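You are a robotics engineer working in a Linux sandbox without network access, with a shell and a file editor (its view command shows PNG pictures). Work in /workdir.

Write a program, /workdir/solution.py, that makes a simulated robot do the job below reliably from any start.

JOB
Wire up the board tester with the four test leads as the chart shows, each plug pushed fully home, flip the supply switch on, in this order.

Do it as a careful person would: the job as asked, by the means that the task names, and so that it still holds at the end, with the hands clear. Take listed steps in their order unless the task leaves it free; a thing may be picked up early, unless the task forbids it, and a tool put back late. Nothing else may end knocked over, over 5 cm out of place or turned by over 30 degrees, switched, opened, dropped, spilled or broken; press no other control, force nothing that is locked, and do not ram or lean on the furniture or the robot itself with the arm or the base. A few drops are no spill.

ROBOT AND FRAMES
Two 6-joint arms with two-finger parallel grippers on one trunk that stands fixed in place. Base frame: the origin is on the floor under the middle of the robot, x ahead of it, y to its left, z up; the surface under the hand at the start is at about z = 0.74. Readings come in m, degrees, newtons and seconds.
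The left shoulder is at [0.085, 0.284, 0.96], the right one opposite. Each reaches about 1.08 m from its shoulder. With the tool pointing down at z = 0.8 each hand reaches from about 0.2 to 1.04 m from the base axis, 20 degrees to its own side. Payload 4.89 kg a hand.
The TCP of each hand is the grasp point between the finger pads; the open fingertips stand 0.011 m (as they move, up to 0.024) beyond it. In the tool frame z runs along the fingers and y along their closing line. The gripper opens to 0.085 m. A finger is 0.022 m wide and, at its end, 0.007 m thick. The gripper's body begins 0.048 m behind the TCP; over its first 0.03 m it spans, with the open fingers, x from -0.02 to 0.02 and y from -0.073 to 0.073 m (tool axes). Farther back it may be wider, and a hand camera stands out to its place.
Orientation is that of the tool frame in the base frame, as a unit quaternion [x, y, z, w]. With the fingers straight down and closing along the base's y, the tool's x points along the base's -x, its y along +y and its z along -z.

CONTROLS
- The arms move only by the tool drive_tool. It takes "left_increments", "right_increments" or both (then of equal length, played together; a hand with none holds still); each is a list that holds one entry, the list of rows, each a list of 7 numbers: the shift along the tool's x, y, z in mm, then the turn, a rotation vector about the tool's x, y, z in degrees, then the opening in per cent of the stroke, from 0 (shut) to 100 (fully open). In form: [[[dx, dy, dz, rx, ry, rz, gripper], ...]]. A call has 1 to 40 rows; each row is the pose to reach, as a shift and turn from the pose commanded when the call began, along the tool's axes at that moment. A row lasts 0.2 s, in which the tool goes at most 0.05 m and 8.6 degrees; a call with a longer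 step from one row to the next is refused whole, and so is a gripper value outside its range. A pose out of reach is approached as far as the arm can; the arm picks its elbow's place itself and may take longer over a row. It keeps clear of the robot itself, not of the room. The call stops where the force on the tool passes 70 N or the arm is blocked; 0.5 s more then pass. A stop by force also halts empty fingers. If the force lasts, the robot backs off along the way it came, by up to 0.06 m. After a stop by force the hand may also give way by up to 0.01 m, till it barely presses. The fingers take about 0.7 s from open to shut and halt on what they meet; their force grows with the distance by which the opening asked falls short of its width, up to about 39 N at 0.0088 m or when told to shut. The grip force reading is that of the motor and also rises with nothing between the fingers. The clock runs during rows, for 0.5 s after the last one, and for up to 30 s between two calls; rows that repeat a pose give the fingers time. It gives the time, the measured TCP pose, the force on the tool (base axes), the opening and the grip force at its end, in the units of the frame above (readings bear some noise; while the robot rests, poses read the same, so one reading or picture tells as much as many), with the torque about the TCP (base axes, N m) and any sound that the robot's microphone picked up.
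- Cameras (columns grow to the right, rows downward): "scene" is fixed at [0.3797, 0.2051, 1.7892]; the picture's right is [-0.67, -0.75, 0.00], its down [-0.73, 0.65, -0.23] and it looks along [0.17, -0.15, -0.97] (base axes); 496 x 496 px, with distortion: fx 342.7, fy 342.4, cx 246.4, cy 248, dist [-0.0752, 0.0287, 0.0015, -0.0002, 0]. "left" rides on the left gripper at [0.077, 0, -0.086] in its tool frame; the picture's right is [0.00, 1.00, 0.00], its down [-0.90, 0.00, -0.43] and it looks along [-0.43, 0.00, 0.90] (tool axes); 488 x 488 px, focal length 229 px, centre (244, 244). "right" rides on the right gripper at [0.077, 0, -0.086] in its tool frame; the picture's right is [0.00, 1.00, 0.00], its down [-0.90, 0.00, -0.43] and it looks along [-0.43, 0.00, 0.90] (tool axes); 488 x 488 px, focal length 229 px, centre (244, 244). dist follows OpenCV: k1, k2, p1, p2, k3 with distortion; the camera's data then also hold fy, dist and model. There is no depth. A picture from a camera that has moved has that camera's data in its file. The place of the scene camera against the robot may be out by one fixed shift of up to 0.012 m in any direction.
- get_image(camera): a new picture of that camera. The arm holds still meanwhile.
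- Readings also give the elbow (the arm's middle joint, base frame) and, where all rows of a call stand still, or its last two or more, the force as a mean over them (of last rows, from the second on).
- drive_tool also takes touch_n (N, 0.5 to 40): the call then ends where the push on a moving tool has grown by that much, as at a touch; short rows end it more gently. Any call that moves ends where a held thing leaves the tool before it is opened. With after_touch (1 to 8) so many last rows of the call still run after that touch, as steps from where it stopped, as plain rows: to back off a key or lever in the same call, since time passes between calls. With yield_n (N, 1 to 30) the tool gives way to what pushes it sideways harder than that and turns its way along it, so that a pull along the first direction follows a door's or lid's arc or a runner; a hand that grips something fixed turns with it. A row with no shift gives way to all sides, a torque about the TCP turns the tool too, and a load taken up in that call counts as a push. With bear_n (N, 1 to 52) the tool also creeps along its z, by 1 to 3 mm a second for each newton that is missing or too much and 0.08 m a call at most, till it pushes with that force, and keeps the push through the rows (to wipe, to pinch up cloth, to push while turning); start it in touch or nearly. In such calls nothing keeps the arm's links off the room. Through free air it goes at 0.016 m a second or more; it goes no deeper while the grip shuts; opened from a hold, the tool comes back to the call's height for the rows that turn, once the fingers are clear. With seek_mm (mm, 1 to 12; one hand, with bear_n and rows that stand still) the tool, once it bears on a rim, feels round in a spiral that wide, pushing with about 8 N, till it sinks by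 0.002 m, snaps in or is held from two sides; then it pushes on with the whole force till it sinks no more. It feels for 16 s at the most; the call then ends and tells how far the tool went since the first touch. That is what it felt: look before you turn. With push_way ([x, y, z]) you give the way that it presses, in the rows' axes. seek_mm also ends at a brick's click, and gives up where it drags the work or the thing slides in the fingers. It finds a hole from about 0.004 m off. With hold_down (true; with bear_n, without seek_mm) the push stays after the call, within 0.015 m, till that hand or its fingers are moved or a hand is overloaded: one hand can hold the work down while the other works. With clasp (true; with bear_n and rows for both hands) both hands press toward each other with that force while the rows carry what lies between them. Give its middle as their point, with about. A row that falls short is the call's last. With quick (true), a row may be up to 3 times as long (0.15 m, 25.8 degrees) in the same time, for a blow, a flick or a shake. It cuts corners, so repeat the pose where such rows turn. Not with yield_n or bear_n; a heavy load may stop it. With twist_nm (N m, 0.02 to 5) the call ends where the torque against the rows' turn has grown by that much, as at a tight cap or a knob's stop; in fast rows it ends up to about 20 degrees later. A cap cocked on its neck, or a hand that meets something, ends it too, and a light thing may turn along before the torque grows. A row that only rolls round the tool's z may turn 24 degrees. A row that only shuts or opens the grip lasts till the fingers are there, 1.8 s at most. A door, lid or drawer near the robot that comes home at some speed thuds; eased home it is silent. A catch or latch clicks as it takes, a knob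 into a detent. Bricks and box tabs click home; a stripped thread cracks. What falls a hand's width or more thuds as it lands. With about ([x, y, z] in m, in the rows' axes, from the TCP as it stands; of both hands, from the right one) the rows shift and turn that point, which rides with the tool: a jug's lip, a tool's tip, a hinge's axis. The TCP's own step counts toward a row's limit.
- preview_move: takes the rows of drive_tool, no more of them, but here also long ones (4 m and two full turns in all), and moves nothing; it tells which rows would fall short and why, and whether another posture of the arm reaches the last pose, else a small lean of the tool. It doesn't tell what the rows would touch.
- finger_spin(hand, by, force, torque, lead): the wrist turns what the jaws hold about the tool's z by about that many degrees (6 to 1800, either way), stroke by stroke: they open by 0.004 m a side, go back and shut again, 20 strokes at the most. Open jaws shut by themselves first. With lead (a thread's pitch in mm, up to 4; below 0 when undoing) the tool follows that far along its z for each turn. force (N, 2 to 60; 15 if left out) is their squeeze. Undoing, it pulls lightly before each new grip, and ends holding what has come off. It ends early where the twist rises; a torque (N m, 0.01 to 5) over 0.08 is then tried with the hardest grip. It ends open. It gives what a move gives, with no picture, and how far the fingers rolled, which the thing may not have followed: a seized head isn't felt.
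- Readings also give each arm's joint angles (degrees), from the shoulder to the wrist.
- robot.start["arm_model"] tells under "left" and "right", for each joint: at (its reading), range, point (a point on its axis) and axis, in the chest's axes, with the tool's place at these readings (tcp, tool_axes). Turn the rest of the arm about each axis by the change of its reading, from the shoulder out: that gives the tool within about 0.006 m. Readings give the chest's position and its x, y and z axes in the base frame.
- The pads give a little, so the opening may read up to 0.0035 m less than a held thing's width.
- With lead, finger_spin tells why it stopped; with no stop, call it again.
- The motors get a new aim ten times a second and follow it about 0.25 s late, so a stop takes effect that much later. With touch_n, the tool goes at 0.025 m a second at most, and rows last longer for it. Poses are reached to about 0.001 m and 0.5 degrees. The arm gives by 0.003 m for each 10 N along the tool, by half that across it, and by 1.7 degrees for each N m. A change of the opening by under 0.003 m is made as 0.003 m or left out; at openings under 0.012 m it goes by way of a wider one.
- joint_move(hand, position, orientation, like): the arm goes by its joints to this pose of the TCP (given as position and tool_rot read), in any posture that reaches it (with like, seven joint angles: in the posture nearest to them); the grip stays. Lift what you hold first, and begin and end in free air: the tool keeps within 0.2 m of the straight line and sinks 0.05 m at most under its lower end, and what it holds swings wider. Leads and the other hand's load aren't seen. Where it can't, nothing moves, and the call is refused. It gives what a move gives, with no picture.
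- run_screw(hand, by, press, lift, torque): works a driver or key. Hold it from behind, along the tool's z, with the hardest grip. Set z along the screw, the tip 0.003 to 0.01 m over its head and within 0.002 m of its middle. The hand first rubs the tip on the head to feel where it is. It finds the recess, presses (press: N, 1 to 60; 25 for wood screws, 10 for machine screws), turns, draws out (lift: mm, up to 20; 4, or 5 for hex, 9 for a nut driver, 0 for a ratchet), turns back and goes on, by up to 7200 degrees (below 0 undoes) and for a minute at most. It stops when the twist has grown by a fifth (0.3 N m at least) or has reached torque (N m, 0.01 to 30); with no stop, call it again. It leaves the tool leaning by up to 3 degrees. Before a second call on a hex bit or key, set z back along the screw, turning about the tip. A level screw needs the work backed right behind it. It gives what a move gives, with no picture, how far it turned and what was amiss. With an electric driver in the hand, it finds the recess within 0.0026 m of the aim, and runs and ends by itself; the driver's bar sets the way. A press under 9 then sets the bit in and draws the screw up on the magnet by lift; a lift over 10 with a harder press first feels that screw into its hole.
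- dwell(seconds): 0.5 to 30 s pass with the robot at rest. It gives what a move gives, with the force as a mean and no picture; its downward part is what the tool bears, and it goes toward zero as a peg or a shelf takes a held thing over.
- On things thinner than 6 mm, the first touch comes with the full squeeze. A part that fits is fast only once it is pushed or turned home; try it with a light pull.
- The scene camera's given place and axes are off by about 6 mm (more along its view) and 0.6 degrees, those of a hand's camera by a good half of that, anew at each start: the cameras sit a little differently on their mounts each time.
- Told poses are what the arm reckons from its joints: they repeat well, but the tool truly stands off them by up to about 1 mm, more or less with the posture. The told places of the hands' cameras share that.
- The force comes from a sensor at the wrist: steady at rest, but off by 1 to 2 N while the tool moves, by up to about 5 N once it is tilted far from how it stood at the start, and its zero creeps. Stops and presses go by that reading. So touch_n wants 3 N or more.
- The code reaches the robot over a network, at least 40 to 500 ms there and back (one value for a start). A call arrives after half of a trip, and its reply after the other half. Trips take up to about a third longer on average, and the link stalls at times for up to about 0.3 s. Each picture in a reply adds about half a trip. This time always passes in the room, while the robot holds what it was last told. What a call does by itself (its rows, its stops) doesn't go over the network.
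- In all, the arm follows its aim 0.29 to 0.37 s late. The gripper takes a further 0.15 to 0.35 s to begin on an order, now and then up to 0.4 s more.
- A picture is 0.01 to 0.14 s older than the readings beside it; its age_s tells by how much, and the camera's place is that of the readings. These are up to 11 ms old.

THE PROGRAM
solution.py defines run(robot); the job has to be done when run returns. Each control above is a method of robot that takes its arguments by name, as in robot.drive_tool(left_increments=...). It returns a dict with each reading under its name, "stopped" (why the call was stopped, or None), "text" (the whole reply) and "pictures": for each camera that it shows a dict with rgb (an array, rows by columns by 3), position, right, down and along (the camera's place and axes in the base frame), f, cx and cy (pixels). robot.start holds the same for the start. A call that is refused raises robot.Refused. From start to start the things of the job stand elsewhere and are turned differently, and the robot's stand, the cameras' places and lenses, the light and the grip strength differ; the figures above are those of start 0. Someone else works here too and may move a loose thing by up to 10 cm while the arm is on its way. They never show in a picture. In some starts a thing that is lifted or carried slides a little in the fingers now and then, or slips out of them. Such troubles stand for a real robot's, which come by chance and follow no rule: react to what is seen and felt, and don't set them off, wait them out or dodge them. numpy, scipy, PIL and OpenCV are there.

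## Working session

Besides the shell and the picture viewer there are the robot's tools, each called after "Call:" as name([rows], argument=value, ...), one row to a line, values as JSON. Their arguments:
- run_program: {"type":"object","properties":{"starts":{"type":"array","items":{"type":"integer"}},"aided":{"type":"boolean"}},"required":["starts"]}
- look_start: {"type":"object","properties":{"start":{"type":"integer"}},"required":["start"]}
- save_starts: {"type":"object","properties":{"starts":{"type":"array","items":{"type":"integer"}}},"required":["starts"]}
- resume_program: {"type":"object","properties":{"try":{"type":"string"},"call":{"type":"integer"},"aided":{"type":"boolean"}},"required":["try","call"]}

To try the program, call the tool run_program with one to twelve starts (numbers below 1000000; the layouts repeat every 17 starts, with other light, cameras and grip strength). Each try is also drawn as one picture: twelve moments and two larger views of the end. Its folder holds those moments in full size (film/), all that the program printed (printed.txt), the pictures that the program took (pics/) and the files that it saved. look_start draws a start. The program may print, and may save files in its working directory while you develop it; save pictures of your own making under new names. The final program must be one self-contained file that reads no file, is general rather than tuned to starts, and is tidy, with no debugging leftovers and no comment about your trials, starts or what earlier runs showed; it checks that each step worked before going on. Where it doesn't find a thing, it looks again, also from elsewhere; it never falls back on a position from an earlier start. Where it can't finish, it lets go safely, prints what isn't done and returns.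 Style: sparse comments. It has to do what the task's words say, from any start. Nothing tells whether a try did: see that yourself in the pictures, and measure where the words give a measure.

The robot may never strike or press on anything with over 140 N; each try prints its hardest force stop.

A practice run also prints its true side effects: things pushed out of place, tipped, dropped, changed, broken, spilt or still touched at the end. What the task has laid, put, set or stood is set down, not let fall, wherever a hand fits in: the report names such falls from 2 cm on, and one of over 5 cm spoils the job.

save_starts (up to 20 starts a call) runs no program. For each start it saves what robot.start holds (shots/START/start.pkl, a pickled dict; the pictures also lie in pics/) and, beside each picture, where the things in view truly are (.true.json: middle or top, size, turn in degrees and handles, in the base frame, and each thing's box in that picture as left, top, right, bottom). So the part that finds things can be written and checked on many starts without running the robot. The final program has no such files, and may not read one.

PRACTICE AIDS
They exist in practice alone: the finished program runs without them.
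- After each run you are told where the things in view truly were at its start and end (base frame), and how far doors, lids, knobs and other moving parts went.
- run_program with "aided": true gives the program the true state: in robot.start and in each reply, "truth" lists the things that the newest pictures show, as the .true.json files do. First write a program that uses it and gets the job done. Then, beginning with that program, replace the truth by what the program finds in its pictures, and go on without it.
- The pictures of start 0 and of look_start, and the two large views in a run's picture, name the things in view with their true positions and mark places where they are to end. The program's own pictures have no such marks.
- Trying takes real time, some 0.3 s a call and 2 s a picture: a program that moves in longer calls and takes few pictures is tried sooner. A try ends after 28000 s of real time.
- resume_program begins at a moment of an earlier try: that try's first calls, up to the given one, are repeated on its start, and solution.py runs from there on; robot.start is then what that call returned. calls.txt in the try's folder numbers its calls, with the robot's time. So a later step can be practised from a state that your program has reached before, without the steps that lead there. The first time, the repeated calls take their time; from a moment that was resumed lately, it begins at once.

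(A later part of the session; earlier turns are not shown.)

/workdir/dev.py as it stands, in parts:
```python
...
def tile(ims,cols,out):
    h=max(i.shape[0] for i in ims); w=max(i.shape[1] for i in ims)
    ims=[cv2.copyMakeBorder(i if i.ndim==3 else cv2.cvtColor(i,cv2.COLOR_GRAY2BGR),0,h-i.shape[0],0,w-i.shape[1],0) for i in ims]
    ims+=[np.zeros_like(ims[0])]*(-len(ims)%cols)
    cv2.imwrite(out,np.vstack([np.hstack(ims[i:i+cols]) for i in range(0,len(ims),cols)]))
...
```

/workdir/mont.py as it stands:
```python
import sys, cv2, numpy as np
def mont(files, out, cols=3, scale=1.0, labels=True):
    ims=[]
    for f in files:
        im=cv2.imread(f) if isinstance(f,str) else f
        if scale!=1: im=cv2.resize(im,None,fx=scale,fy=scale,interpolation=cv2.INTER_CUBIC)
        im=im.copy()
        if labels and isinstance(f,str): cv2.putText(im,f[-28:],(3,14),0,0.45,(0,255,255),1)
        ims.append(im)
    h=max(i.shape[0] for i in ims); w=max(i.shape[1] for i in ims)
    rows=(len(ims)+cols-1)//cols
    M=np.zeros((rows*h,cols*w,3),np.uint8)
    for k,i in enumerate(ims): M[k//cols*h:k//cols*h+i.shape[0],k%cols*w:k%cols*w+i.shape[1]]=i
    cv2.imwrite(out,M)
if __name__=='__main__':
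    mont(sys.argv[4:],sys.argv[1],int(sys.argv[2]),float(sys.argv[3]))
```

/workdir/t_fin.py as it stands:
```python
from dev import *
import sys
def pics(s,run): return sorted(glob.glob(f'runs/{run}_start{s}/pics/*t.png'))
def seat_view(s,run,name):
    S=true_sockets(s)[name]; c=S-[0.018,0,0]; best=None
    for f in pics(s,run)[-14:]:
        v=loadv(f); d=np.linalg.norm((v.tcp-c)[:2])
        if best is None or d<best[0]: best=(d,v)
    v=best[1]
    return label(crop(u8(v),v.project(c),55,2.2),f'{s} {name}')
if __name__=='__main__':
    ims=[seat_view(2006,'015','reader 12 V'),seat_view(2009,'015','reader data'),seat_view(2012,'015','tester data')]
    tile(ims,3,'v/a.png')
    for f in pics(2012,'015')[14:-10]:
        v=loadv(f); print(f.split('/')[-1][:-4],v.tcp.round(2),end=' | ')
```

```bash
cd /workdir && python3 -c "
from t_fin import *
ims=[seat_view(2024,'016','tester data'),seat_view(2024,'016','reader data'),seat_view(2026,'016','tester data'),seat_view(2026,'016','reader data')]
tile(ims,4,'v/a.png')
"; ls runs/016_start2024 runs/016_start2024/film; for s in 2018 2019 2020 2021 2022 2023 2024 2026 2029 2032 2034 2035; do echo $s $(wc -l < runs/016_start$s/calls.txt) $(cat runs/016_start$s/printed.txt | tr '\n' '|'); done; head -5 runs/016_start2029/calls.txt | cut -c1-200
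```

```text
runs/016_start2024:
calls.txt
film
film.png
pics
printed.txt
solution.py

runs/016_start2024/film:
00_0s.png
01_41s.png
02_63s.png
03_87s.png
04_119s.png
05_149s.png
06_182s.png
07_235s.png
08_294s.png
09_368s.png
10_449s.png
11_537s.png
2018 269 All leads are in and the supply is on.|
2019 263 All leads are in and the supply is on.|
2020 258 All leads are in and the supply is on.|
2021 265 All leads are in and the supply is on.|
2022 249 All leads are in and the supply is on.|
2023 253 All leads are in and the supply is on.|
2024 249 All leads are in and the supply is on.|
2026 251 All leads are in and the supply is on.|
2029 293 All leads are in and the supply is on.|
2032 270 All leads are in and the supply is on.|
2034 262 All leads are in and the supply is on.|
2035 251 All leads are in and the supply is on.|
1 2.6 s drive_tool
2 2.9 s get_image
3 3.2 s get_image
4 7.3 s drive_tool
5 7.5 s get_image
```

View /workdir/v/a.png

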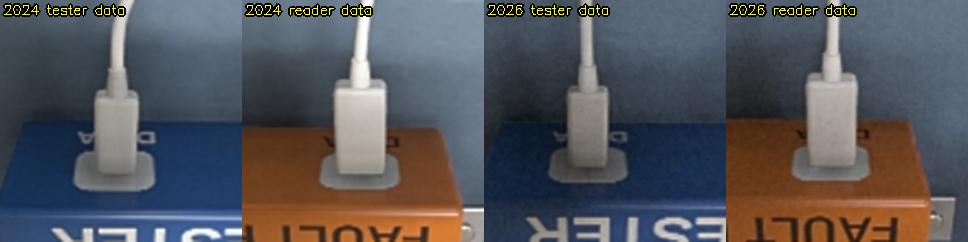

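View /workdir/runs/016_start2032/film.png

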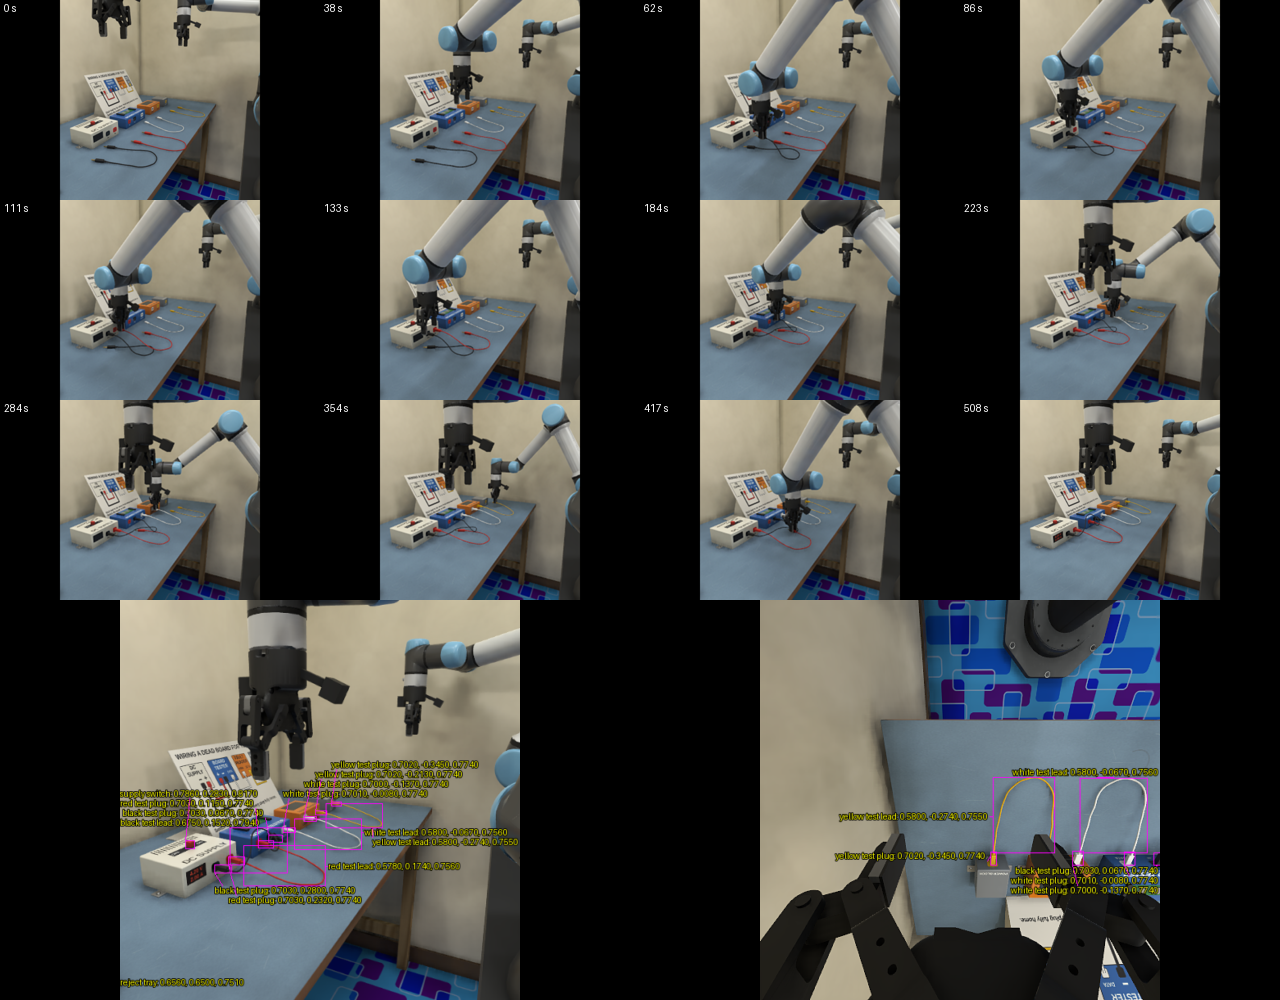

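```bash
cd /workdir && md5sum solution.py runs/016_start2035/solution.py && grep -nE '#|open\(|pickle|import ' solution.py | cut -c1-150; echo ---; grep -niE 'trial|earlier run|start [0-9]|debug|truth|aided' solution.py; echo ---; grep -n 'print(' solution.py; echo ---; tail -75 solution.py; python3 - <<'E'
from dev import *
import glob
for s in (2029,2024,2032,2018):
    fs=sorted(glob.glob(f'runs/016_start{s}/pics/*t.png'))
    print(s,len(fs))
E
```

```text
64c0d92a41e61adc25d583e73a053d44  solution.py
64c0d92a41e61adc25d583e73a053d44  runs/016_start2035/solution.py
2:import re
3:from collections import Counter, namedtuple
5:import cv2
6:import numpy as np
7:from scipy.optimize import least_squares
8:from scipy.spatial.transform import Rotation as Rot
17:# Plug frame: origin in the middle of the body, x toward the pin, z up. Sizes in m.
28:# The chart, from left to right: socket -> (device, plug that belongs in it).
168:# ---------------------------------------------------------------- sockets
333:# ---------------------------------------------------------------- plugs
606:# ---------------------------------------------------------------- arms
764:# ---------------------------------------------------------------- grips
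947:# ---------------------------------------------------------------- the job
954:# Camera places for measuring the sockets: gap, side, height, yaw, lean.
957:# Camera places for finding plugs: gap, yaw, and the least quality of a match.
959:# Where the pin is tried, to the left of and above the hole's middle (mm); first on the plate beside it.
974:    # ------------------------------------------------------------ looking
1065:    # ------------------------------------------------------------ moving about
1095:    # ------------------------------------------------------------ picking up
1125:                # Under a cord, only part of a plug's outline shows from above.
1172:            # Too wide: a cord got in between, so grip above it.
1205:    # ------------------------------------------------------------ plugging in
1299:        # Held by its sleeve, a plug that is hard to push in cannot slip through the fingers.
1330:    # ------------------------------------------------------------ checking and mending
1394:    # ------------------------------------------------------------ the switch
---
---
1458:            print("Stopped:", trouble)
1460:    print("Not done: " + ", ".join(undone) if undone else "All leads are in and the supply is on.")
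---
                self.plug_in(*(self.choose() or self.search()))
            elif inspected:
                return
            else:
                self.inspect()
                inspected = True
        raise Trouble("a plug would not go in")

    # ------------------------------------------------------------ the switch

    def find_knob(self, view):
        row = self.row
        middle = np.mean([self.sockets[name] for name in SOCKETS if SOCKETS[name][0] == "supply"], axis=0)
        grid = plane_grid(row.point(-0.06, row.side(middle), KNOB_HEIGHT), row.inward, row.left, 100, 220, MM)
        _, red, blue = np.moveaxis(tints(view.logs), -1, 0)
        knob = view.read(ramp(red + 0.55 * blue, 0.4, 0.7) * view.clear(), view.project(grid))
        count, labels, stats, _ = cv2.connectedComponentsWithStats((knob > 0.5).astype(np.uint8))
        blobs = [i for i in range(1, count) if 90 < stats[i, cv2.CC_STAT_AREA] < 600
                 and 9 < stats[i, cv2.CC_STAT_HEIGHT] < 22]
        return grid[labels == blobs[0]].mean(axis=0) if len(blobs) == 1 else None

    def see_knob(self, arm, side):
        for gap, shift, lean in ((0.06, 0.0, 15), (0.1, 0.03, 28), (0.04, -0.03, 8)):
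            self.travel(arm, camera_pose(self.row.point(gap, side + shift, 0.25), self.row.yaw, lean))
            knob = self.find_knob(arm.look())
            if knob is not None:
                return knob
        raise Trouble("the supply switch was not found")

    def switch_on(self):
        row, socket = self.row, self.sockets["supply -"]
        arm = self.take_arm(socket)
        off = knob = self.see_knob(arm, row.side(socket))
        axes = tool_axes(row.yaw, max(15, arm.least_lean(knob, row.yaw)))
        for newtons, step in ((25, 0.001), (40, 0.001), (40, 0.003)):
            tips = knob + (KNOB_SIZE / 2 + 0.018) * row.left
            beside = Pose(tips - finger_reach(0) * axes[:, 2], axes)
            self.travel(arm, beside.moved(0.04 * UP), 0.0)
            arm.move(beside.moved(0.012 * UP))
            if arm.feel(-0.022 * UP, 3.5, 0.0015):
                arm.move(arm.aim.moved(0.0025 * UP))
            remaining = KNOB_TRAVEL - row.side(off) + row.side(knob)
            arm.feel(-(0.012 + remaining + newtons * GIVE_PER_NEWTON) * row.left, newtons, step)
            arm.ease()
            arm.move(arm.aim.moved(0.004 * row.left), arm.aim.moved(0.004 * row.left + 0.04 * UP))
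            knob = self.see_knob(arm, row.side(socket))
            if row.side(off) - row.side(knob) > KNOB_TRAVEL - 0.0015:
                self.switched = True
                return
        raise Trouble("the supply switch would not move")

    def finish(self):
        """Leaves both hands empty and clear of everything."""
        for arm in self.arms:
            if self.holding(arm):
                self.set_down(arm)
            self.park(arm)

    def undone(self):
        steps = [f"plug in {name}" for name in SOCKETS if name not in self.home]
        if self.link.latched < len(self.home):
            steps.append("push home a plug that came loose")
        return steps if self.switched else steps + ["switch on"]


def run(robot):
    job = Job(robot)
    for steps in ((job.find_sockets, job.wire, job.switch_on), (job.finish,)):
        try:
            for step in steps:
                step()
        except (Trouble, robot.Refused) as trouble:
            print("Stopped:", trouble)
    undone = job.undone()
    print("Not done: " + ", ".join(undone) if undone else "All leads are in and the supply is on.")
2029 56
2024 51
2032 53
2018 52
```

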